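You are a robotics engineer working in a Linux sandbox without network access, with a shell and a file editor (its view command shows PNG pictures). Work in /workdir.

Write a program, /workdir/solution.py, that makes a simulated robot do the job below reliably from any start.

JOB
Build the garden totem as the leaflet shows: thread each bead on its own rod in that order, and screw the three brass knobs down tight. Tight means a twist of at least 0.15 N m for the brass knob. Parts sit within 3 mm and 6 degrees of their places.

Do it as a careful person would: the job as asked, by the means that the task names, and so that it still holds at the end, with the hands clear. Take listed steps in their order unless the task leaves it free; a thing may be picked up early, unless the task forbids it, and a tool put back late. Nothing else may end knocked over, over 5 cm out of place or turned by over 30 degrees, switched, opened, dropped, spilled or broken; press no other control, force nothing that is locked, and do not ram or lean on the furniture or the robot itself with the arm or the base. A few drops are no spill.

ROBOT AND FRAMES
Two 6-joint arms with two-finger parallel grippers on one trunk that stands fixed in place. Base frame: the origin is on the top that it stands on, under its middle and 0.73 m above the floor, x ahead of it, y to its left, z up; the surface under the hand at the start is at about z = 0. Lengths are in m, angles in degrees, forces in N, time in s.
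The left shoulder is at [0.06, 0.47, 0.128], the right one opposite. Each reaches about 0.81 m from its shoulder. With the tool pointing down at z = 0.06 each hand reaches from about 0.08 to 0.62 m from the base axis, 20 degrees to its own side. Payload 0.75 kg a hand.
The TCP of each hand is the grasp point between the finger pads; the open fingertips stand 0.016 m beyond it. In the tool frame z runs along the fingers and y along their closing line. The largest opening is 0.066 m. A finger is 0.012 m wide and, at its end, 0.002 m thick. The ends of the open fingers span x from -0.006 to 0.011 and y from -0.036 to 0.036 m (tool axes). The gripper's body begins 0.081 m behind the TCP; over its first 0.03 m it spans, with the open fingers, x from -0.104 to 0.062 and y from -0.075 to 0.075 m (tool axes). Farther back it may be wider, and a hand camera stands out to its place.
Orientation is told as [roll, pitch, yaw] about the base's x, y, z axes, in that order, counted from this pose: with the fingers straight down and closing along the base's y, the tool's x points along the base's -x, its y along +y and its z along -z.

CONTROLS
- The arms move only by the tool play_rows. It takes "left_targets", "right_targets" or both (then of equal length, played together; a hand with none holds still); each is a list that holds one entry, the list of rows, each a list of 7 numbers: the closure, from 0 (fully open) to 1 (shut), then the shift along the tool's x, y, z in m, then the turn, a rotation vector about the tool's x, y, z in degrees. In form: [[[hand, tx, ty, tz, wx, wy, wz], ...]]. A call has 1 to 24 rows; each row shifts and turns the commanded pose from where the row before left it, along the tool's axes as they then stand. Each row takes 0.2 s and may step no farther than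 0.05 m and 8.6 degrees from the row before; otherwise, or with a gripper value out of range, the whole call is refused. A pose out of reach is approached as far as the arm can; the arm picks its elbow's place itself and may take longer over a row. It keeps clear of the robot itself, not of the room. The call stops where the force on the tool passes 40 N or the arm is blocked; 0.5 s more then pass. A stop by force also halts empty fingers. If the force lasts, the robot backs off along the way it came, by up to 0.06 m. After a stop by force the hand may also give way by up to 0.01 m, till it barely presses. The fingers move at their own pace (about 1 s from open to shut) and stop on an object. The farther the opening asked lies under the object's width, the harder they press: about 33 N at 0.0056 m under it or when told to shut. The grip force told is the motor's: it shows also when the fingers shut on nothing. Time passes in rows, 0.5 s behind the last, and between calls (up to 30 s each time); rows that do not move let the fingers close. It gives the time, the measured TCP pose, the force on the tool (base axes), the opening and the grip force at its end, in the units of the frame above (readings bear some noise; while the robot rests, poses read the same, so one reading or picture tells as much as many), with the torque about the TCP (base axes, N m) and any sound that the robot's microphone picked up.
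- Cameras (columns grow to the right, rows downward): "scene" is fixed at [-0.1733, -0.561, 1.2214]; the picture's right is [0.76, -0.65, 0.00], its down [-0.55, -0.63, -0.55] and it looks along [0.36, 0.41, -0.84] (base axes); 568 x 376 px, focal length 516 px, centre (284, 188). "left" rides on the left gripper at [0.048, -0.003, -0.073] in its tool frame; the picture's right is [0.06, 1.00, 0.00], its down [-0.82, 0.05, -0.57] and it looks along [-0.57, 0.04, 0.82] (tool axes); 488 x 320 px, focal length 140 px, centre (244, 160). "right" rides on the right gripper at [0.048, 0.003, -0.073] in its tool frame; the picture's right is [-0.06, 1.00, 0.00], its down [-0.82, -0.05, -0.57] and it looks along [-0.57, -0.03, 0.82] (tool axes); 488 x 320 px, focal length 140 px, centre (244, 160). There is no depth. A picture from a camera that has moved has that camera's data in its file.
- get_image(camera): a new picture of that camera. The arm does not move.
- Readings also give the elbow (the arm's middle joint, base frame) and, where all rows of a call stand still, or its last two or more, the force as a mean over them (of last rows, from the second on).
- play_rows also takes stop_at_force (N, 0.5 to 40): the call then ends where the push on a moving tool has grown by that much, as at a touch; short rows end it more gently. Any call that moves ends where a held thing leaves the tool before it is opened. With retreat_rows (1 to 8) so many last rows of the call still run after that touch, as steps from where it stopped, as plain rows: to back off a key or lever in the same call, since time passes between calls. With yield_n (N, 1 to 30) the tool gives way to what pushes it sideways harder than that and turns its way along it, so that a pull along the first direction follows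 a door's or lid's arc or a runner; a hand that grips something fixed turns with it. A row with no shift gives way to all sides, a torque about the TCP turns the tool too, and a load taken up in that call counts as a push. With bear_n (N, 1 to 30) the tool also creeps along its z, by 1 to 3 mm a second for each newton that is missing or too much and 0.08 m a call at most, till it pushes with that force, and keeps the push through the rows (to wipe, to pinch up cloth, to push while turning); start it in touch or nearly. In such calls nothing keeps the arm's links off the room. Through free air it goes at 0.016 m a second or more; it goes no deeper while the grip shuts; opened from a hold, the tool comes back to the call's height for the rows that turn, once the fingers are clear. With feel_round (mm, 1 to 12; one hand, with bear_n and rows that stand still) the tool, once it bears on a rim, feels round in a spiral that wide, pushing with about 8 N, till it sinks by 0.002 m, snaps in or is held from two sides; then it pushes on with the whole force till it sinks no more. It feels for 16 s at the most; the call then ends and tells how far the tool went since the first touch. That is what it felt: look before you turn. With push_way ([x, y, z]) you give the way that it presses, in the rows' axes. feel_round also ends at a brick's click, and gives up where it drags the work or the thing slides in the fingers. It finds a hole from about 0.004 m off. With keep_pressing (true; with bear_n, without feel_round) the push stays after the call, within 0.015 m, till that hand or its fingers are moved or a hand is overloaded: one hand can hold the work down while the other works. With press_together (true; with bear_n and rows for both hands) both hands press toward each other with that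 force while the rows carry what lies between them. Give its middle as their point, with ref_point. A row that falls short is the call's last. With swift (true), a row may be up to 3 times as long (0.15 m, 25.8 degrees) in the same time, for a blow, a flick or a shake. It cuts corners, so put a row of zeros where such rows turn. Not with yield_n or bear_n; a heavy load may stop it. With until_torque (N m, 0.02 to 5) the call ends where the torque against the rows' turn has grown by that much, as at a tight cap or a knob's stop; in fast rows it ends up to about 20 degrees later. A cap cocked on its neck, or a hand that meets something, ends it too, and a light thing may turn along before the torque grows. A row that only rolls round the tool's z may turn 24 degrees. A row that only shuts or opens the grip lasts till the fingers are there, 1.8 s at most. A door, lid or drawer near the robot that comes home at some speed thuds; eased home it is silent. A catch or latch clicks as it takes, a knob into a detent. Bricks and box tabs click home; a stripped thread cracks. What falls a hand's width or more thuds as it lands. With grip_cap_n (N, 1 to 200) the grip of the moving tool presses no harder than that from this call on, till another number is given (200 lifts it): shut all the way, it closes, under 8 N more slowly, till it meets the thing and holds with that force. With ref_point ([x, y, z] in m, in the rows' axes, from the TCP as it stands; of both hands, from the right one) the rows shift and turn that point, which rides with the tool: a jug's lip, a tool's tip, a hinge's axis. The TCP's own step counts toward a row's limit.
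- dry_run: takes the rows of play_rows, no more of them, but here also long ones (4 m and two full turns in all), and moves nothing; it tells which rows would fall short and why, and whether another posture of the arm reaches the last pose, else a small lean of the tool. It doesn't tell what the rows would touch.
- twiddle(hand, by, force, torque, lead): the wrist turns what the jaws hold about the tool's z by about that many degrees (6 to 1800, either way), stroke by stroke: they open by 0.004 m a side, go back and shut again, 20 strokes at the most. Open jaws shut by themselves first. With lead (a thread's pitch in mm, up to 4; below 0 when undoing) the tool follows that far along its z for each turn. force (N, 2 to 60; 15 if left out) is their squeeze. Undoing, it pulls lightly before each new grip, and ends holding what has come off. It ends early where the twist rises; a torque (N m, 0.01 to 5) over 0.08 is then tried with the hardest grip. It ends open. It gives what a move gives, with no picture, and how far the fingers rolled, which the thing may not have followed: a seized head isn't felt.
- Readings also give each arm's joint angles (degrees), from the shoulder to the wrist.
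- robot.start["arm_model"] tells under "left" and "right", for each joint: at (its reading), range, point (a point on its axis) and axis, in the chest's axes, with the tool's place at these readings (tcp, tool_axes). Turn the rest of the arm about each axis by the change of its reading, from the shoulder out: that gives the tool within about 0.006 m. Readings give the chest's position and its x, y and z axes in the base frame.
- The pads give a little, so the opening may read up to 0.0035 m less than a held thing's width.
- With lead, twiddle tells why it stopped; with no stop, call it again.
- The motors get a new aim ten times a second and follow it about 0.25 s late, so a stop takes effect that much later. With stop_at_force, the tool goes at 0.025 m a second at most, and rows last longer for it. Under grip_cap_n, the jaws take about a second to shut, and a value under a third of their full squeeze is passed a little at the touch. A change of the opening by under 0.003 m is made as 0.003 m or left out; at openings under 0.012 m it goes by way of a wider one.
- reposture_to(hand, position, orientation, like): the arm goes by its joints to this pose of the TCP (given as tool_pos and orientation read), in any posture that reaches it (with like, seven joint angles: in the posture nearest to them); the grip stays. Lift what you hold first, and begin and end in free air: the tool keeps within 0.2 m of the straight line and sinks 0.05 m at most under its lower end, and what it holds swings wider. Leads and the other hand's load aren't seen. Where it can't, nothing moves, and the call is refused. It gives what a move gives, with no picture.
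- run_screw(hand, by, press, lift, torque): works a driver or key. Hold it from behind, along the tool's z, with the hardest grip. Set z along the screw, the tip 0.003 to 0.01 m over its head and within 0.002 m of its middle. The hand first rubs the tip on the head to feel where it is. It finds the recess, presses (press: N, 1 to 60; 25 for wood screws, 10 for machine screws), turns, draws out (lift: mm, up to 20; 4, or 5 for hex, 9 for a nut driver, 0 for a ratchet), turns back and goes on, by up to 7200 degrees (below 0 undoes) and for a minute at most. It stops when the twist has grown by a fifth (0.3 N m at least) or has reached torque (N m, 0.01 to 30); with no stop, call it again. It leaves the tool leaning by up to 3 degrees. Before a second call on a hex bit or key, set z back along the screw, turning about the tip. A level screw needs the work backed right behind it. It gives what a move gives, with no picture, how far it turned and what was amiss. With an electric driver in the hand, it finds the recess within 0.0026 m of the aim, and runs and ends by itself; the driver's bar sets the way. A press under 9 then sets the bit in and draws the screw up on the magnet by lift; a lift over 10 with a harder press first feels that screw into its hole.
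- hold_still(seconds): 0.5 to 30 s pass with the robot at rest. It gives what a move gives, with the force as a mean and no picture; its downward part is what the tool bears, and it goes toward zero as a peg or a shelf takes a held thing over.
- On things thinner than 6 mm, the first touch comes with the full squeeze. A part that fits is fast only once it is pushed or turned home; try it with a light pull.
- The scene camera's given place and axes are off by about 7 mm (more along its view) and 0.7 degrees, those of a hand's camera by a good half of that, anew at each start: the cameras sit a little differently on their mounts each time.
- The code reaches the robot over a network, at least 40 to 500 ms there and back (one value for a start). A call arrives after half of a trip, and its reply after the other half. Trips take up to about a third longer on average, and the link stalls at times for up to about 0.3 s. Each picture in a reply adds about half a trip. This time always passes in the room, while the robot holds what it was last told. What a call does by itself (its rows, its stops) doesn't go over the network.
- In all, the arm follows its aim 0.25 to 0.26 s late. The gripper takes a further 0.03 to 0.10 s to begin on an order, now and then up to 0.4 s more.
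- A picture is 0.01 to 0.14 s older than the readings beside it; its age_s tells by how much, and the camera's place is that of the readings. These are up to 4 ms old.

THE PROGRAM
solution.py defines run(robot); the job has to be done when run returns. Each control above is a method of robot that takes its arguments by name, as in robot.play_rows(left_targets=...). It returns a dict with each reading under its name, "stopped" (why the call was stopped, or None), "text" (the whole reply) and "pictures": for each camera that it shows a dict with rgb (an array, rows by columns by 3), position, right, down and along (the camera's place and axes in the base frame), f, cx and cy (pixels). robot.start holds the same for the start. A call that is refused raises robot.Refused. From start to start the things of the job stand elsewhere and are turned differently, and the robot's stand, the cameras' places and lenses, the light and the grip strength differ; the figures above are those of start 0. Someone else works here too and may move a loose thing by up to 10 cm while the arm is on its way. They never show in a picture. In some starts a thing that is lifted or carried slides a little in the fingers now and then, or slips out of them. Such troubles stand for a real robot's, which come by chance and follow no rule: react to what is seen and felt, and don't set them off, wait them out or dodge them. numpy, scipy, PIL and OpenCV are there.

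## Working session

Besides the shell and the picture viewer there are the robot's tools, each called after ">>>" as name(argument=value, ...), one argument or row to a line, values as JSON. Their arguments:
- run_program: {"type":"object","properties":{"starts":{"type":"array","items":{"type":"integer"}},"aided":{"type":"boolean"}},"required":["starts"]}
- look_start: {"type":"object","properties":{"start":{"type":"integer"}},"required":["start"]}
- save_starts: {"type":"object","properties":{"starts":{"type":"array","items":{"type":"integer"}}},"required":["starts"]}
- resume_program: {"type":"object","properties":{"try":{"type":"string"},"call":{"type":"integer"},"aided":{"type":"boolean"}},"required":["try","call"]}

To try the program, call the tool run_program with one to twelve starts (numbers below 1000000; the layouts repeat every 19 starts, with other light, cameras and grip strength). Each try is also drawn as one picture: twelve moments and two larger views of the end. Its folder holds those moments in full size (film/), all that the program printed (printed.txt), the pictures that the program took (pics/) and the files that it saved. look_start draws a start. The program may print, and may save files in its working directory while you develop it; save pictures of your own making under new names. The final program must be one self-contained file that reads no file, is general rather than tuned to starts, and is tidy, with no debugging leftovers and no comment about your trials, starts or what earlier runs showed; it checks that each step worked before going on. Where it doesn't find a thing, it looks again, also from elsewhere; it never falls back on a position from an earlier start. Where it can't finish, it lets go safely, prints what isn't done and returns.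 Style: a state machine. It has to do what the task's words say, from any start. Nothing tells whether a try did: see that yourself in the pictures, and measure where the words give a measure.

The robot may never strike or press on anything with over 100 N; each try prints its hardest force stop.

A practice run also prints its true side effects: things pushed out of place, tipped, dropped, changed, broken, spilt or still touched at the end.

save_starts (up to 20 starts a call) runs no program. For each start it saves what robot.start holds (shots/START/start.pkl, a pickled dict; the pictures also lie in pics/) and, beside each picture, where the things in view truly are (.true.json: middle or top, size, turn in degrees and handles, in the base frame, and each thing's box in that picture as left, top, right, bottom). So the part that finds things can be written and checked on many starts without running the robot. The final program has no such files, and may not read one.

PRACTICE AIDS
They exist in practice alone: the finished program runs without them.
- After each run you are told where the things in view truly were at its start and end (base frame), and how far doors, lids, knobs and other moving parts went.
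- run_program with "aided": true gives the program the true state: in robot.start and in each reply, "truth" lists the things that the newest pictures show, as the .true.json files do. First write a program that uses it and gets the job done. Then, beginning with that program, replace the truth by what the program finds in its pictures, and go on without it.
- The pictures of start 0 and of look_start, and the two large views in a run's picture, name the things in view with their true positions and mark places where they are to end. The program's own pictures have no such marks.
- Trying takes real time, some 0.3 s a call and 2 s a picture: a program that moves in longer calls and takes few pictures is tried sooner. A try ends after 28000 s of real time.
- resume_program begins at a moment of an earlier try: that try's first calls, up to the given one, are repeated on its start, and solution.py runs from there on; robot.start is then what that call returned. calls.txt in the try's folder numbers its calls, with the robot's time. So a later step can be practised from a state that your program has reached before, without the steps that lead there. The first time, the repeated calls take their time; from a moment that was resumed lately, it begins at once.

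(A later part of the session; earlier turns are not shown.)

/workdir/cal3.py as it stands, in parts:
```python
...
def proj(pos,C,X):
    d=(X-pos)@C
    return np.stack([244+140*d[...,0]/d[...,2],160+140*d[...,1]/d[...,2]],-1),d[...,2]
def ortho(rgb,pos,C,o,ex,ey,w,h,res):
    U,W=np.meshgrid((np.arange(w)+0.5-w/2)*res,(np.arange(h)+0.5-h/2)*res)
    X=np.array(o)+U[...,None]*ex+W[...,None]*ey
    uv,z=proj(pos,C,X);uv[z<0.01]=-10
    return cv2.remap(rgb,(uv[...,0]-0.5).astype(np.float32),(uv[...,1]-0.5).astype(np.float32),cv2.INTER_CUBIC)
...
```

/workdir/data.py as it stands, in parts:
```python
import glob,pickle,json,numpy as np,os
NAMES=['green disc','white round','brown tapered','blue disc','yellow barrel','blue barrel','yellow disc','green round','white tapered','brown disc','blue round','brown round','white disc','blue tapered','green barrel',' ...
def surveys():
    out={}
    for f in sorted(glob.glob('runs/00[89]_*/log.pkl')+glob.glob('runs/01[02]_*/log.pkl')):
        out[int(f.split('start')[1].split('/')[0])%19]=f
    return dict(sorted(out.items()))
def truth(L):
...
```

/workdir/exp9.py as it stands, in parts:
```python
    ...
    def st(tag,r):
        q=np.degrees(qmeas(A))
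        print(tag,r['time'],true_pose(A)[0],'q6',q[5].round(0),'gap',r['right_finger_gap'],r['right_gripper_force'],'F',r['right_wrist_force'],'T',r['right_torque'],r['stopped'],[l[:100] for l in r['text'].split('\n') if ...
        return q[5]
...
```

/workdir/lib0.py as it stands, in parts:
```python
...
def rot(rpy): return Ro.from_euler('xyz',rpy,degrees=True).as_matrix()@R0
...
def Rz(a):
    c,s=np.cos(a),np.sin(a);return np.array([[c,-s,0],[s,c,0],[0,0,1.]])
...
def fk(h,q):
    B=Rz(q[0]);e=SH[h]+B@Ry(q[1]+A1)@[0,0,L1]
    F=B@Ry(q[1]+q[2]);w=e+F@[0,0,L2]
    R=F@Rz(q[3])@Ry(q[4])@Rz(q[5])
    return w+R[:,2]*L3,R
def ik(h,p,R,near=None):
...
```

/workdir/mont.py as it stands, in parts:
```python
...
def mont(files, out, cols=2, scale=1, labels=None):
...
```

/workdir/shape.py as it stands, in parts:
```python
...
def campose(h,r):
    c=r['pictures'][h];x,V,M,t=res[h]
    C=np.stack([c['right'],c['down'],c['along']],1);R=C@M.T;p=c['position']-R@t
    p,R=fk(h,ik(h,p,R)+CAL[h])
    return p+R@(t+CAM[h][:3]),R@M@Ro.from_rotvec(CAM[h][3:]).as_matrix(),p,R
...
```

>>> resume_program(
  try="015_start3",
  call=157,
)

```text
start 3: the program ran to its end; ended at 251 s after 43 calls; force stops 0; side effects: totem knob is still touched; picture: runs/018_start3/film.png
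truly, at the start (base frame, m): totem base middle [0.31, 0.015, 0.101], turned -90.0 degrees; disc bead middle [0.35, 0.349, 0.021], turned 90.0 degrees; round bead middle [0.222, -0.265, 0.026], turned 70.0 degrees; tapered bead middle [0.287, -0.238, 0.024], turned 175.0 degrees; disc bead middle [0.506, 0.302, 0.015], turned -99.0 degrees; barrel bead middle [0.187, 0.27, 0.015], turned 90.0 degrees; barrel bead middle [0.26, 0.267, 0.025], turned 90.0 degrees; disc bead middle [0.423, 0.027, 0.021], turned -132.0 degrees; round bead middle [0.26, -0.155, 0.026], turned 90.0 degrees; tapered bead middle [0.259, 0.333, 0.024], turned 46.0 degrees; disc bead middle [0.426, -0.275, 0.021], turned 57.0 degrees; round bead middle [0.34, -0.361, 0.026], turned 179.0 degrees; round bead middle [0.35, 0.267, 0.026], turned 90.0 degrees; disc bead middle [0.412, 0.256, 0.021], turned 0.0 degrees; tapered bead middle [0.395, -0.382, 0.014], turned 2.0 degrees; barrel bead middle [0.341, -0.165, 0.025], turned -146.0 degrees
truly, at the end (base frame, m): totem base middle [0.319, 0.023, 0.101], turned -86.0 degrees; disc bead middle [0.35, 0.349, 0.021], turned 90.0 degrees; round bead middle [0.222, -0.265, 0.026], turned 70.0 degrees; tapered bead middle [0.287, -0.238, 0.024], turned 175.0 degrees; disc bead middle [0.506, 0.302, 0.014], turned -99.0 degrees; barrel bead middle [0.187, 0.27, 0.015], turned 90.0 degrees; barrel bead middle [0.26, 0.267, 0.025], turned 90.0 degrees; disc bead middle [0.423, 0.027, 0.021], turned -132.0 degrees; round bead middle [0.26, -0.155, 0.026], turned 90.0 degrees; tapered bead middle [0.259, 0.333, 0.024], turned 46.0 degrees; disc bead middle [0.426, -0.275, 0.021], turned 57.0 degrees; round bead middle [0.35, 0.267, 0.026],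 turned 90.0 degrees; disc bead middle [0.412, 0.256, 0.021], turned 0.0 degrees; barrel bead middle [0.341, -0.165, 0.025], turned -146.0 degrees; tapered bead middle [0.44, 0.185, 0.024], turned 90.0 degrees; brass knob middle [0.324, -0.057, 0.17], turned -158.0 degrees
start 130.5 [ 0.3126 -0.0629  0.1648] q6 -123.0 gap 0.022 13.4 F [-0.4, 0.5, -0.1] T [-0.01, 0.05, -0.15] stopped in row 3 (right hand): the torque grew by the amount asked; the commanded pose is now the measured one ['stopped in row 3 (right hand): the torque grew by the amount asked; the commanded pose is now the me']
   tline err [ 1.1 -0.2 -3.3] [ 0.1  -0.16 -0.36  0.06  0.44  0.08]
(-123.8, -0.2, 0.0241) (-125.0, -0.21, 0.0241) (-125.8, -0.17, 0.0241) (-126.9, -0.21, 0.0241) (-129.7, -0.16, 0.0241) (-133.1, -0.15, 0.0238) (-136.1, -0.17, 0.0238) (-139.4, -0.08, 0.0238) (-142.2, -0.08, 0.0238) (-140.3, 0.08, 0.0238) (-137.5, 0.1, 0.0238) (-134.6, 0.11, 0.0238) (-131.6, 0.13, 0.0238) (-128.6, 0.16, 0.0238) (-125.8, 0.2, 0.0241) (-122.8, 0.22, 0.0241) (-119.7, 0.23, 0.0241) (-116.9, 0.24, 0.0241) (-113.8, 0.25, 0.0241) (-110.8, 0.18, 0.0241) (-107.7, 0.17, 0.0238) 
(-107.1, -0.1, 0.0238) (-107.6, -0.19, 0.0238) (-108.7, -0.21, 0.0238) (-109.9, -0.21, 0.0238) (-112.6, -0.19, 0.0238) (-115.9, -0.19, 0.0238) (-118.6, -0.14, 0.0238) (-122.1, -0.14, 0.0238) (-124.9, -0.14, 0.0238) (-128.0, -0.1, 0.0238) (-131.6, -0.06, 0.0238) (-134.2, -0.04, 0.0238) (-144.5, -0.06, 0.0238) (-154.4, -0.06, 0.0238) (-164.6, -0.02, 0.0238) 
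tw 250.5 [ 0.3121 -0.0765  0.1687] q6 3.0 gap 0.0 25.9 F [1.3, -0.5, 3.4] T [-0.04, 0.02, -0.03] the grip shut on nothing ['fingers rolled: 126.0', 'strokes: 2', 'stopped: the grip shut on nothing']
```

```bash
cd /workdir && cat > crops.py <<'E'
from shape import *
from data import NAMES
import json
T=json.load(open('shots/3/pics/000_scene.true.json'))['things']
P={n:np.array(t['centre']) for n,t in zip(NAMES,T[1:])};P['knobA']=np.array([0.517,0.011,0.012]);P['knobB']=np.array([0.517,0.067,0.012]);P['knobC']=np.array([0.474,-0.055,0.023])
out=[]
for f in ['003','005','007','011']:
    for i,r in enumerate(pickle.load(open(f'runs/{f}_start3/log.pkl','rb'))):
        for h in ['left','right']:
            if h in r.get('pictures',{}):
                pos,C,_,_=campose(h,r)
                for n,p in P.items():
                    uv,z=proj(pos,C,p);d=np.linalg.norm(p-pos);el=np.degrees(np.arcsin((pos[2]-p[2])/d))
                    if z>0.03 and 40<uv[0]<450 and 25<uv[1]<(200 if 205<uv[0]<283 else 140): out.append((n,d,el,f,i,h,r['pictures'][h]['rgb'],pos,C))
ims=[];lab=[]
for shape in ['disc','round','tapered','barrel','knob']:
    c=[o for o in out if shape in o[0]]
    a=sorted(c,key=lambda o:o[1])[:3]+sorted(c,key=lambda o:o[1]*(1+o[2]/8)**2)[:4]
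    for n,d,el,f,i,h,rgb,pos,C in a:
        v=(P[n]-pos)/d;ex=np.cross(v,[0,0,1]);ex/=np.linalg.norm(ex);ey=np.cross(v,ex)
        ims.append(ortho(rgb,pos,C,P[n],ex,ey,256,200,0.00025));lab.append(f'{n} d{d:.2f} el{el:.0f} {f}/{i}')
mont(ims,'v/a.png',7,1,lab)
E
python3 crops.py
```

```text
(no output)
```

View /workdir/v/a.png

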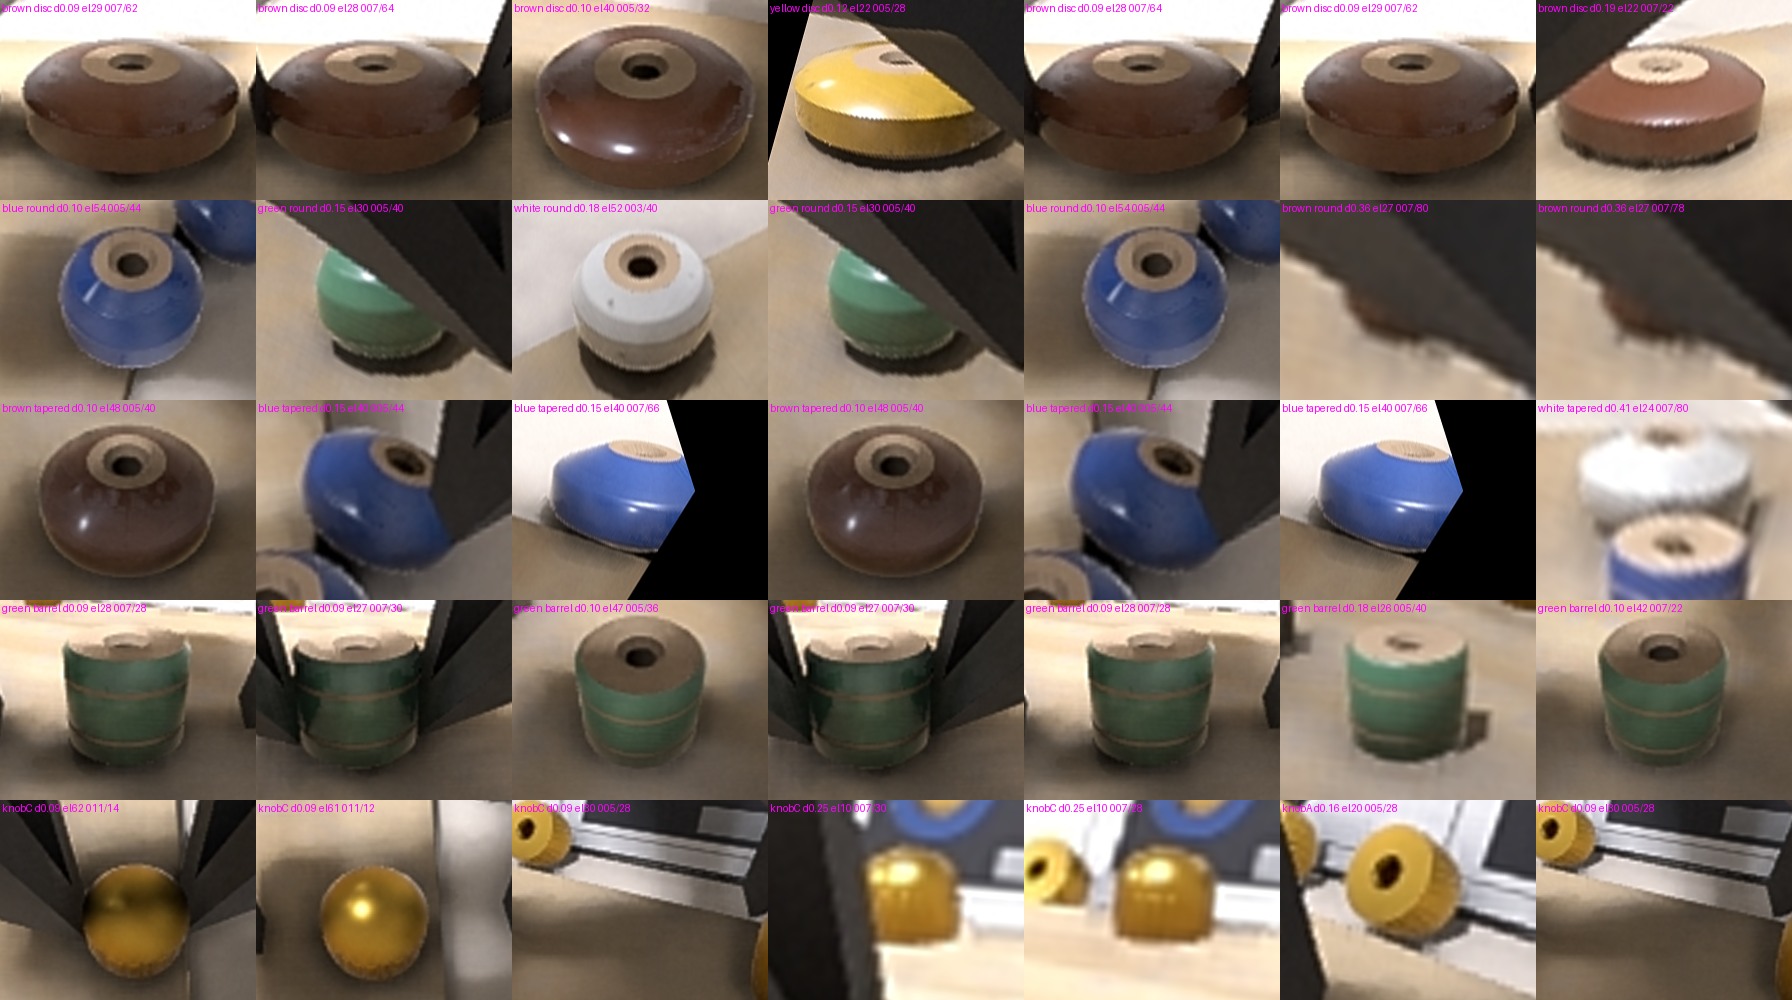

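```bash
cd /workdir && cat > gt.py <<'E'
from lib0 import *
from data import *
import cv2
from scipy.optimize import least_squares
def proj(pos,C,X):
    d=(X-pos)@C
    return np.stack([244+140*d[...,0]/d[...,2],160+140*d[...,1]/d[...,2]],-1),d[...,2]
def model(h,x,v):
    p,R=fk(h,v['q']+x[:6])
    return p+R@(v['t']+x[6:9]),R@v['M']@Ro.from_rotvec(x[9:12]).as_matrix()
S=[1.0,1.4,2,2.8,4]
if __name__=='__main__':
  G={}
  for n,f in surveys().items():
    L=pickle.load(open(f,'rb'));T=truth(L)
    names=[t['name'].split()[0] for t in T[1:]];P={}
    j=0
    for t in T[1:]:
        if 'knob' in t['name']: continue
        while j<16 and NAMES[j].split()[1]!=t['name'].split()[0]: j+=1
        if j<16: P[NAMES[j]]=t;j+=1
    pts=np.array([[*t['centre'][:2],t['foot_top_z'][1]] for t in P.values() if t['tilt'] in(0,180)])
    G[n]=dict(parts=P,base=T[0],views=[],cal={},start={k:v for k,v in L[0].items() if k!='truth'},scene=[r['pictures']['scene'] for r in L[1:] if 'scene' in r.get('pictures',{})][0])
    for h in ['left','right']:
        V=[];c=L[0]['pictures'][h];R=rot(L[0][h+'_orientation'])
        for r in L[1:]:
            if h in r.get('pictures',{}):
                c=r['pictures'][h];st=r['state'];R=rot(st[h+'_orientation']);p=np.array(st[h+'_tool_pos'])
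                C=np.stack([c['right'],c['down'],c['along']],1)
                g=np.log(c['rgb'].astype(np.float32)[...,0]+20)
                V.append(dict(h=h,rgb=c['rgb'],pic=c,state=st,q=ik(h,p,R),M=R.T@C,t=R.T@(c['position']-p),D=np.array([cv2.GaussianBlur(g,(0,0),s*1.8)-cv2.GaussianBlur(g,(0,0),s*0.8) for s in S])))
        x=np.zeros(12)
        for rad in [18,14,8,5,3,3]:
            for v in V:
                pos,C=model(h,x,v);uv,z=proj(pos,C,pts);v['obs']=[]
                for k in range(len(pts)):
                    u,w=uv[k];dist=np.linalg.norm(pts[k]-pos)
                    if z[k]<0.05 or dist>0.45 or (pos[2]-pts[k,2])/dist<0.65 or not(20<u<468 and 20<w<135+8*(rad<6)-10*(rad>10)) : continue
                    D=v['D'][np.argmin(abs(np.log(np.array(S)/(0.0045*140/z[k]*0.7))))];u0,w0=int(round(u)),int(round(w))
                    Q=D[w0-rad:w0+rad+1,u0-rad:u0+rad+1];a,b=np.unravel_index(Q.argmax(),Q.shape)
                    if min(a,b)==0 or max(a,b)==2*rad or Q.max()<0.12: continue
                    du=0.5*(Q[a,b-1]-Q[a,b+1])/(Q[a,b-1]-2*Q[a,b]+Q[a,b+1]);dv=0.5*(Q[a-1,b]-Q[a+1,b])/(Q[a-1,b]-2*Q[a,b]+Q[a+1,b])
                    v['obs'].append((k,u0-rad+b+du+0.5,w0-rad+a+dv+0.5))
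                v['obs']=np.array(v['obs']).reshape(-1,3)
            def fn(x):
                return np.r_[np.concatenate([(proj(*model(h,x,v),pts[v['obs'][:,0].astype(int)])[0]-v['obs'][:,1:]).ravel() for v in V]),x/np.r_[[0.02]*3,[0.04]*3,[0.004]*3,[0.007]*3]*0.5]
            s=least_squares(fn,x,loss='soft_l1',f_scale=0.7);x=s.x;r=s.fun[:-12]
        print(n,h[0],len(r)//2,'med %.2f'%np.median(abs(r)),np.degrees(x[:6]).round(1),(x[6:9]*1000).round(0),np.degrees(x[9:]).round(1))
        for v in V:
            v['pos'],v['C']=model(h,x,v);del v['D']
        G[n]['views']+=V;G[n]['cal'][h]=x
  for n in G: pickle.dump(G[n],open(f'gt/{n}.pkl','wb'))
E
mkdir -p gt; python3 gt.py
```

```text
0 l 30 med 0.26 [-1.   0.5 -0.5  3.1  0.4  1.5] [-3. -4.  0.] [-0.   0.2  0.2]
0 r 26 med 0.32 [ 0.2  0.8 -0.7 -2.   1.6 -1.3] [-3. -5.  9.] [0.1 0.1 0. ]
1 l 38 med 0.19 [ 0.6 -0.4  0.7 -1.4 -0.5 -0.3] [0. 5. 1.] [-0.2  0.1  0.1]
1 r 35 med 0.38 [-1.4  1.2 -1.   1.9  3.5  1.6] [  2.  -4. -10.] [-0.2  0.7  0.7]
2 l 45 med 0.35 [-0.8 -0.6  0.4  1.4 -1.3  3. ] [ 1. -2.  1.] [-0.2 -0.1  0. ]
2 r 37 med 0.14 [-0.3 -0.2  0.1  1.   0.1  3.2] [-3.  2.  9.] [-0.1 -0.2 -0.1]
3 l 35 med 0.20 [ 0.7 -0.8  0.5 -2.8 -1.3 -0.9] [ 8.  1. -6.] [ 0.4 -0.1 -0.1]
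3 r 35 med 0.32 [-0.3  0.1  0.2 -0.7  0.4 -3.7] [-3.  1. -6.] [0.6 0.4 0.1]
4 l 33 med 0.25 [-0.4  0.5 -0.6  1.8  0.8  0.8] [-5. -1.  3.] [-0.6 -0.1 -0. ]
4 r 29 med 0.45 [-1.2 -1.4 -0.1  2.6 -0.6  1.5] [1. 3. 9.] [ 0.6 -0.3 -0.2]
5 l 33 med 0.21 [-1.4  0.1 -0.1  4.  -0.6  1.5] [ 4. -4. -6.] [-0.7  0.2  0.2]
5 r 34 med 0.41 [ 0.9 -0.4  0.  -1.5 -1.6  1.7] [ 3. -1.  6.] [-0.3  0.1  0.1]
6 l 26 med 0.48 [ 2.   2.7 -3.2 -1.9  3.8 -1.3] [12.  1.  3.] [-2.7 -1.9 -0.7]
6 r 31 med 0.21 [ 1.   0.3 -0.7 -2.9  1.   3.3] [-5.  1.  9.] [-0.3 -0.1  0. ]
7 l 42 med 0.17 [ 1.  -0.3  0.1 -3.  -0.2 -3.8] [-5. -1. -4.] [ 0.5 -0.2 -0.2]
7 r 36 med 0.15 [ 0.  -0.  -0.2 -0.2  0.5 -0.4] [-1. -1.  2.] [0.2 0.4 0.3]
8 l 44 med 0.29 [-0.9 -0.2 -0.3  2.9  0.5 -1.1] [-2. -2. -2.] [0.1 0.1 0. ]
8 r 35 med 0.37 [ 0.7 -0.5  0.3 -0.6 -1.7 -0.9] [ 1. -2.  2.] [-0.8  0.3  0.2]
9 l 36 med 0.16 [ 0.7  0.  -0.3 -2.1  0.8  1.7] [-2.  4.  5.] [-0.1 -0.5 -0.3]
9 r 36 med 0.25 [ 1.3 -0.2 -0.  -2.7 -0.5 -0.4] [-5. -0.  6.] [ 0.1 -0.1 -0.1]
10 l 38 med 0.37 [ 0.7 -0.6  0.5 -3.2 -1.9  0.5] [-1.  2.  3.] [0.2 0.2 0.1]
10 r 37 med 0.49 [-0.6 -0.8  0.8  2.5 -1.9  0.7] [-2. -9.  2.] [-0.1  0.4  0.4]
11 l 36 med 0.15 [ 1.6 -0.   0.1 -4.9  0.  -0.1] [-3. -0. -2.] [ 0.7 -0.5 -0.3]
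11 r 36 med 0.16 [ 0.9  0.3 -0.4 -2.8  0.6 -1.2] [-1.  1.  3.] [ 0.  -0.3 -0.2]
12 l 35 med 0.17 [-0.4 -0.1  0.3  1.3 -0.7 -1.8] [-3. -1.  5.] [ 0.3  0.  -0. ]
12 r 41 med 0.33 [-0.3  0.4 -0.2 -0.5  1.  -3. ] [-8. -2.  4.] [0.8 0.2 0.1]
13 l 45 med 0.37 [-1.   1.1 -0.4  3.9  1.2 -0.4] [-2.  3. -3.] [ 0.5 -0.1 -0.1]
13 r 45 med 0.23 [-0.7 -0.1  0.2  1.2  0.2 -5. ] [-0. -4. -6.] [0.  0.4 0.2]
14 l 39 med 0.14 [ 0.3 -0.2 -0.1 -1.   0.4 -1.7] [ 0. -1.  4.] [ 0.1 -0.  -0.1]
14 r 35 med 0.13 [-0.3 -0.3  0.1  0.9  0.2 -2.6] [ 0. -3.  0.] [ 0.5 -0.1 -0.1]
15 l 37 med 0.51 [ 0.1  0.7 -0.6  1.   2.3  1.4] [-7.  0. -4.] [ 0.3 -0.1 -0.1]
15 r 32 med 0.34 [-0.3 -0.8  1.3  1.4 -2.  -0.2] [  5.  -5. -12.] [0.4 0.1 0.1]
16 l 45 med 0.30 [ 0.6 -0.6  0.5 -2.2 -0.6 -0.3] [-4.  0.  6.] [ 0.3 -0.4 -0.2]
16 r 43 med 0.25 [ 1.2  0.3 -0.4 -3.6 -0.1  4. ] [ 5.  3. -4.] [0.1 0.  0.1]
17 l 37 med 0.24 [-0.7  0.2 -0.6  1.7 -0.   3.2] [-5. -4. -1.] [ 0.3 -0.1  0.1]
17 r 41 med 0.42 [-1.1  0.9 -0.8  0.3  2.8  1.2] [-8. -6. -2.] [0.5 0.8 0.5]
18 l 34 med 0.28 [-0.3  0.7 -0.9  2.1  1.6  1.9] [-4.  0. -2.] [ 0.4 -0.1  0. ]
18 r 38 med 0.14 [ 0.5 -0.2 -0.1 -1.3 -0.1  1.2] [ 2.  2. -3.] [0.2 0.1 0.1]
```

```bash
cd /workdir && cat > col.py <<'E'
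from gt import *
DIM={'disc':(0.026,0.0085,0.0115,0.004),'round':(0.0175,0.014,0.0093,0.0055),'tapered':(0.0215,0.0115,0.009,0.003),'barrel':(0.015,0.013,0.0125,0.0105)}
a=np.linspace(0,2*np.pi,16,endpoint=False);c=np.stack([np.cos(a),np.sin(a),0*a],1)
D={};W=[]
for n in range(19):
    G=pickle.load(open(f'gt/{n}.pkl','rb'))
    for vi,v in enumerate(G['views']):
        def samp(X):
            uv,z=proj(v['pos'],v['C'],X);m=(z>0.05)&(uv[:,0]>3)&(uv[:,0]<485)&(uv[:,1]>3)&(uv[:,1]<125)&(np.linalg.norm(X-v['pos'],axis=1)<0.42)
            return v['rgb'][uv[m,1].astype(int),uv[m,0].astype(int)].astype(float)
        X=np.stack([*np.meshgrid(np.arange(0.22,0.43,0.01),np.arange(-0.3,0.35,0.01)),],-1).reshape(-1,2);X=np.c_[X,np.full(len(X),0.012)]
        X=X[np.linalg.norm(X[:,:2]-G['base']['centre'][:2],axis=1)>0.15]
        w=samp(X)
        if len(w)<60: continue
        lw=np.log(w+4);ch=np.median(lw-lw.mean(1,keepdims=True),0);ref=ch+np.median(lw.mean(1));W.append((n,v['h'],ref))
        def add(k,s): D.setdefault(k,[]).append(np.log(s+4)-ref)
        add('wood',w[::20])
        X=np.stack([*np.meshgrid(np.arange(0.08,0.12,0.02),np.r_[np.arange(-0.3,-0.12,0.02),np.arange(0.12,0.3,0.02)]),],-1).reshape(-1,2);add('table',samp(np.c_[X,np.zeros(len(X))]))
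        b=G['base'];X=np.array(b['centre'])*[1,1,0]+[0,0,0.042]+np.outer(np.linspace(-0.1,0.1,12),Rz(np.radians(b['yaw']))[:,0]);add('base',samp(X))
        for k,t in G['parts'].items():
            if t['tilt'] not in(0,180): continue
            R,H,r,hb=DIM[k.split()[1]];p=np.array(t['centre']);d=v['pos']-p
            if np.linalg.norm(d)>0.33 or d[2]/np.linalg.norm(d)<0.7: continue
            if 'barrel' not in k: add(k.split()[0],samp(p+c*(R+r)/2+[0,0,(H+hb)/2]))
            if 'round' not in k and 'tap' not in k: add('ring',samp(p+c*0.0085+[0,0,H])[::2])
im=np.full((900,1800,3),235,np.uint8)
cols=dict(wood=(0,140,255),table=(200,120,255),base=(0,0,0),green=(0,170,0),white=(255,255,0),brown=(20,40,130),blue=(255,0,0),yellow=(0,220,220),ring=(0,0,255))
for k in cols:
    s=np.concatenate(D[k]);A=s[:,0]-s[:,1];B=s[:,1]-s[:,2];Lm=s.mean(1)
    print(k,len(s),'r-g',np.percentile(A,[5,50,95]).round(2),'g-b',np.percentile(B,[5,50,95]).round(2),'L',np.percentile(Lm,[5,50,95]).round(2))
    for i in np.random.permutation(len(s))[:1200]:
        cv2.circle(im,(int(450+A[i]*500),int(500-B[i]*400)),1,cols[k],-1);cv2.circle(im,(int(1400+Lm[i]*300),int(500-B[i]*400)),1,cols[k],-1)
cv2.imwrite('v/a.png',im)
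for n in range(0,19,2):
    for h in ['left','right']:
        r=np.array([w[2] for w in W if w[:2]==(n,h)]);print(n,h[0],'rg %.2f±%.3f gb %.2f±%.3f L %d..%d'%(np.mean(r[:,0]-r[:,1]),np.std(r[:,0]-r[:,1]),np.mean(r[:,1]-r[:,2]),np.std(r[:,1]-r[:,2]),np.exp(r.mean(1)).min(),np.exp(r.mean(1)).max()),end=' | ')
    print()
E
python3 col.py
```

```text
wood 5354 r-g [-0.09 -0.    0.05] g-b [-0.12 -0.    0.07] L [-0.58 -0.    0.17]
table 727 r-g [-0.15 -0.08 -0.06] g-b [-0.17 -0.14 -0.1 ] L [0.25 0.33 0.42]
base 1716 r-g [-0.14 -0.11 -0.07] g-b [-0.28 -0.24 -0.2 ] L [-1.25 -0.55 -0.23]
green 1824 r-g [-0.5  -0.42 -0.09] g-b [-0.06  0.04  0.09] L [-0.65 -0.32  0.04]
white 2643 r-g [-0.15 -0.11 -0.07] g-b [-0.2  -0.17 -0.12] L [-0.11  0.29  0.47]
brown 2467 r-g [0.05 0.23 0.3 ] g-b [-0.11  0.04  0.14] L [-1.   -0.69 -0.2 ]
blue 2615 r-g [-0.46 -0.36 -0.04] g-b [-0.74 -0.67 -0.28] L [-0.79 -0.48 -0.1 ]
yellow 1231 r-g [-0.04  0.09  0.11] g-b [0.07 0.64 0.76] L [-0.37 -0.18  0.25]
ring 3223 r-g [-0.01  0.02  0.06] g-b [-0.03  0.01  0.06] L [-0.34  0.07  0.19]
0 l rg 0.14±0.007 gb 0.18±0.011 L 128..161 | 0 r rg 0.13±0.005 gb 0.19±0.011 L 129..174 | 
2 l rg 0.14±0.008 gb 0.23±0.010 L 123..188 | 2 r rg 0.10±0.003 gb 0.20±0.008 L 151..205 | 
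4 l rg 0.14±0.007 gb 0.23±0.010 L 111..143 | 4 r rg 0.17±0.006 gb 0.25±0.007 L 116..162 | 
6 l rg 0.17±0.005 gb 0.21±0.008 L 113..167 | 6 r rg 0.11±0.004 gb 0.20±0.010 L 110..151 | 
8 l rg 0.15±0.007 gb 0.23±0.008 L 140..182 | 8 r rg 0.19±0.005 gb 0.24±0.009 L 130..187 | 
10 l rg 0.16±0.006 gb 0.23±0.010 L 111..146 | 10 r rg 0.13±0.006 gb 0.21±0.009 L 101..135 | 
12 l rg 0.15±0.006 gb 0.27±0.007 L 115..163 | 12 r rg 0.16±0.006 gb 0.26±0.004 L 100..153 | 
14 l rg 0.16±0.004 gb 0.23±0.007 L 123..155 | 14 r rg 0.13±0.004 gb 0.24±0.006 L 104..144 | 
16 l rg 0.15±0.006 gb 0.22±0.012 L 164..197 | 16 r rg 0.16±0.005 gb 0.20±0.009 L 138..198 | 
18 l rg 0.15±0.005 gb 0.18±0.009 L 151..203 | 18 r rg 0.14±0.004 gb 0.19±0.010 L 133..198 | 
```

View /workdir/v/a.png

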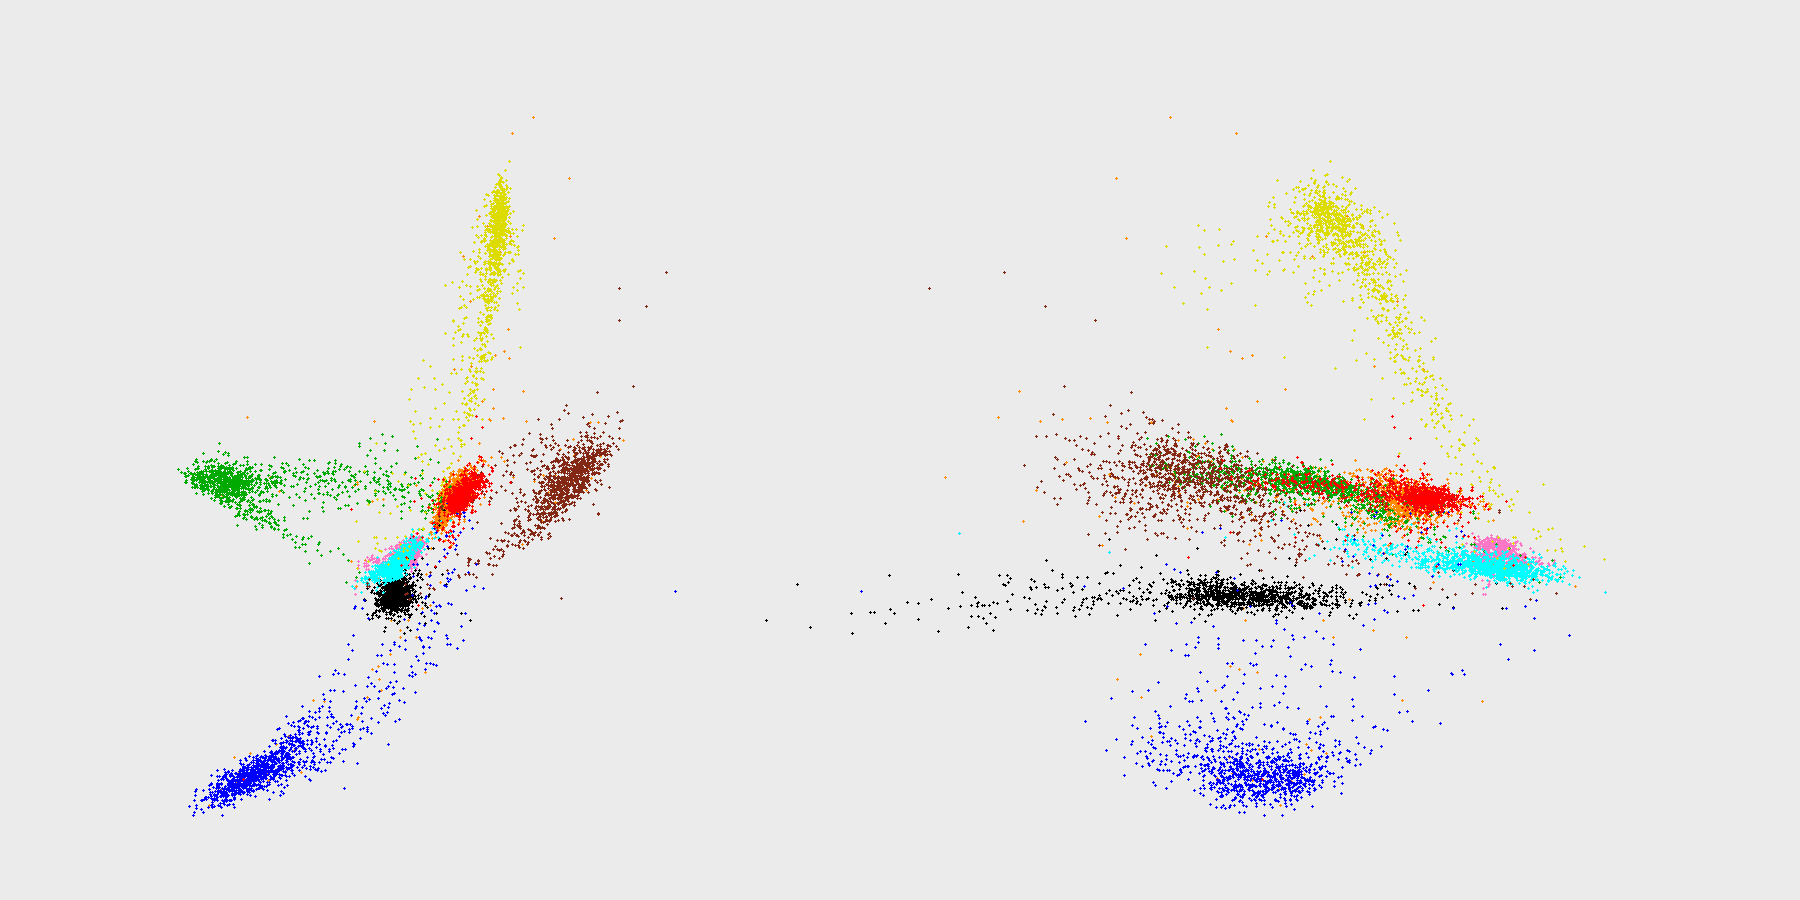

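```bash
cd /workdir && python3 - <<'E'
import pickle,numpy as np
for i in (0,7,12):
    s=pickle.load(open(f'shots/{i}/start.pkl','rb'))
    m=s['arm_model']['right'];print(s['chest position'],list(m),[(j['at'],j['point'],j['range']) for j in m[list(m)[0]][:3]] if isinstance(m[list(m)[0]],list) else m)
print(str(s['arm_model']['left'])[:900])
E
mkdir -p src && cat > src/p1_geometry.py <<'E'
"""Build the garden totem: thread sixteen beads on three rods and screw three knobs down tight.

The hand cameras survey the table and calibrate both arms on what they see. A state machine then
takes the parts one by one in the leaflet's order: look, grasp, check, thread or screw, check.
Lengths are in metres and angles in radians, unless a name says degrees.
"""
from dataclasses import dataclass, field
from itertools import product

import cv2
import numpy as np
from scipy.optimize import linear_sum_assignment
from scipy.spatial.transform import Rotation

DEG = np.pi / 180
UP = np.array([0.0, 0.0, 1.0])

# ---------------------------------------------------------------------------------------------
# The kit
# ---------------------------------------------------------------------------------------------

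# The leaflet's rods from left to right as seen from the label, each from the bottom up.
LEAFLET = (
    ("green disc", "white round", "brown tapered", "blue disc", "yellow barrel"),
    ("blue barrel", "yellow disc", "green round", "white tapered", "brown disc", "blue round"),
    ("brown round", "white disc", "blue tapered", "green barrel", "yellow tapered"),
)
KNOB = "brass knob"
BEADS = [kind for stack in LEAFLET for kind in stack]

BOARD_SIZE = np.array([0.30, 0.76, 0.012])
BASE_SIZE = np.array([0.09, 0.23, 0.030])     # the label lies along the base's -x edge
ROD_PLACES = (0.08, 0.0, -0.08)               # along the base's y
ROD_RADIUS = 0.003
THREAD = 0.010                                # a rod's length above its last bead


def circle(radius, height, count=32):
    angle = np.arange(count) * 2 * np.pi / count
    return np.stack([radius * np.cos(angle), radius * np.sin(angle), np.full(count, height)], 1)


class Shape:
    """A convex solid of revolution about z, given by (radius, height) corners in millimetres."""

    def __init__(self, corners, symmetric=True):
        corners = np.array(corners) / 1000
        self.symmetric = symmetric
        self.face = corners[-1]
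        self.corners = np.r_[corners, corners * [1, -1]] if symmetric else corners
        self.points = np.concatenate([circle(*corner) for corner in self.corners])
        self.radius, self.half = self.corners.max(0)

    def extent(self, cosine):
        """How far the solid reaches in a direction that has this cosine to its axis."""
        return (self.corners @ [np.sqrt(max(0.0, 1 - cosine ** 2)), cosine]).max()


SHAPES = {
    "disc": Shape([(26, 4), (11.5, 8.5)]),
    "round": Shape([(17.5, 5.5), (9.3, 14)]),
    "tapered": Shape([(21.5, 3), (9, 11.5)]),
    "barrel": Shape([(15, 10.5), (13.5, 13)]),
    "knob": Shape([(3, 11), (7, 9.3), (10.5, 6), (12.5, 1), (12.5, -10.2), (11.8, -11)], False),
}


def shape_of(kind):
    return SHAPES[kind.split()[1]]


def stack_height(kinds):
    return sum(2 * shape_of(kind).half for kind in kinds)


# ---------------------------------------------------------------------------------------------
# Rotations and the arms' kinematics (all of it works on stacks of poses as well)
# ---------------------------------------------------------------------------------------------

SIDES = {"left": 1, "right": -1}
SHOULDERS = {side: np.array([0.06, 0.47 * sign, 0.128]) for side, sign in SIDES.items()}
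UPPER_ARM, FOREARM, HAND, ELBOW_OFFSET = 0.3059, 0.3, 0.1998, 11.22 * DEG
TOOL_DOWN = np.diag([-1.0, 1.0, -1.0])


def unit(vector):
    return vector / (np.linalg.norm(vector, axis=-1, keepdims=True) + 1e-12)


def angle_between(a, b):
    return np.arccos(np.clip(np.sum(unit(a) * unit(b), axis=-1), -1, 1))


def turn(axis, angle):
    """Rotation about axis 0 (x), 1 (y) or 2 (z)."""
    i, j = (axis + 1) % 3, (axis + 2) % 3
    matrix = np.zeros(np.shape(angle) + (3, 3))
    matrix[..., axis, axis] = 1
    matrix[..., i, i] = matrix[..., j, j] = np.cos(angle)
    matrix[..., j, i] = np.sin(angle)
    matrix[..., i, j] = -matrix[..., j, i]
    return matrix


def rotation(vector):
    return cv2.Rodrigues(np.asarray(vector, float))[0]


def rotation_vector(matrix):
    return Rotation.from_matrix(matrix).as_rotvec()


def swing(start, end):
    """The shortest rotation that takes one direction to another."""
    return rotation(unit(np.cross(start, end) + [1e-9, 0, 0]) * angle_between(start, end))


def hand_pose(azimuth, lean, roll=0.0):
    """Fingers down, leaning towards the azimuth; a positive lean has the camera underneath."""
    return turn(2, azimuth) @ turn(1, np.pi - lean) @ turn(2, roll)


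def forward(side, joints):
    """TCP position and tool axes at these joint angles."""
    q = np.moveaxis(np.asarray(joints), -1, 0)
    waist = turn(2, q[0])
    forearm = waist @ turn(1, q[1] + q[2])
    axes = forearm @ turn(2, q[3]) @ turn(1, q[4]) @ turn(2, q[5])
    upper = waist @ turn(1, q[1] + ELBOW_OFFSET)
    links = UPPER_ARM * upper[..., 2] + FOREARM * forearm[..., 2] + HAND * axes[..., 2]
    return SHOULDERS[side] + links, axes


def inverse(side, position, axes):
    """Elbow-up joint angles for a pose; out of reach, the elbow comes out straight."""
    x, y, z = np.moveaxis(position - HAND * axes[..., 2] - SHOULDERS[side], -1, 0)
    cosine = (x * x + y * y + z * z - UPPER_ARM ** 2 - FOREARM ** 2) / (2 * UPPER_ARM * FOREARM)
    bend = np.arccos(np.clip(cosine, -1, 1))
    waist = np.arctan2(y, x)
    upper = np.arctan2(np.hypot(x, y), z) - np.arctan2(FOREARM * np.sin(bend),
                                                       UPPER_ARM + FOREARM * np.cos(bend))
    wrist = np.swapaxes(turn(2, waist) @ turn(1, upper + bend), -1, -2) @ axes
    return np.stack([waist, upper - ELBOW_OFFSET, bend + ELBOW_OFFSET,
                     np.arctan2(wrist[..., 1, 2], wrist[..., 0, 2]),
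                     np.arccos(np.clip(wrist[..., 2, 2], -1, 1)),
                     np.arctan2(wrist[..., 2, 1], -wrist[..., 2, 0])], -1)

E
```

```text
Traceback (most recent call last):
  File "<stdin>", line 4, in <module>
TypeError: 'float' object is not subscriptable
```

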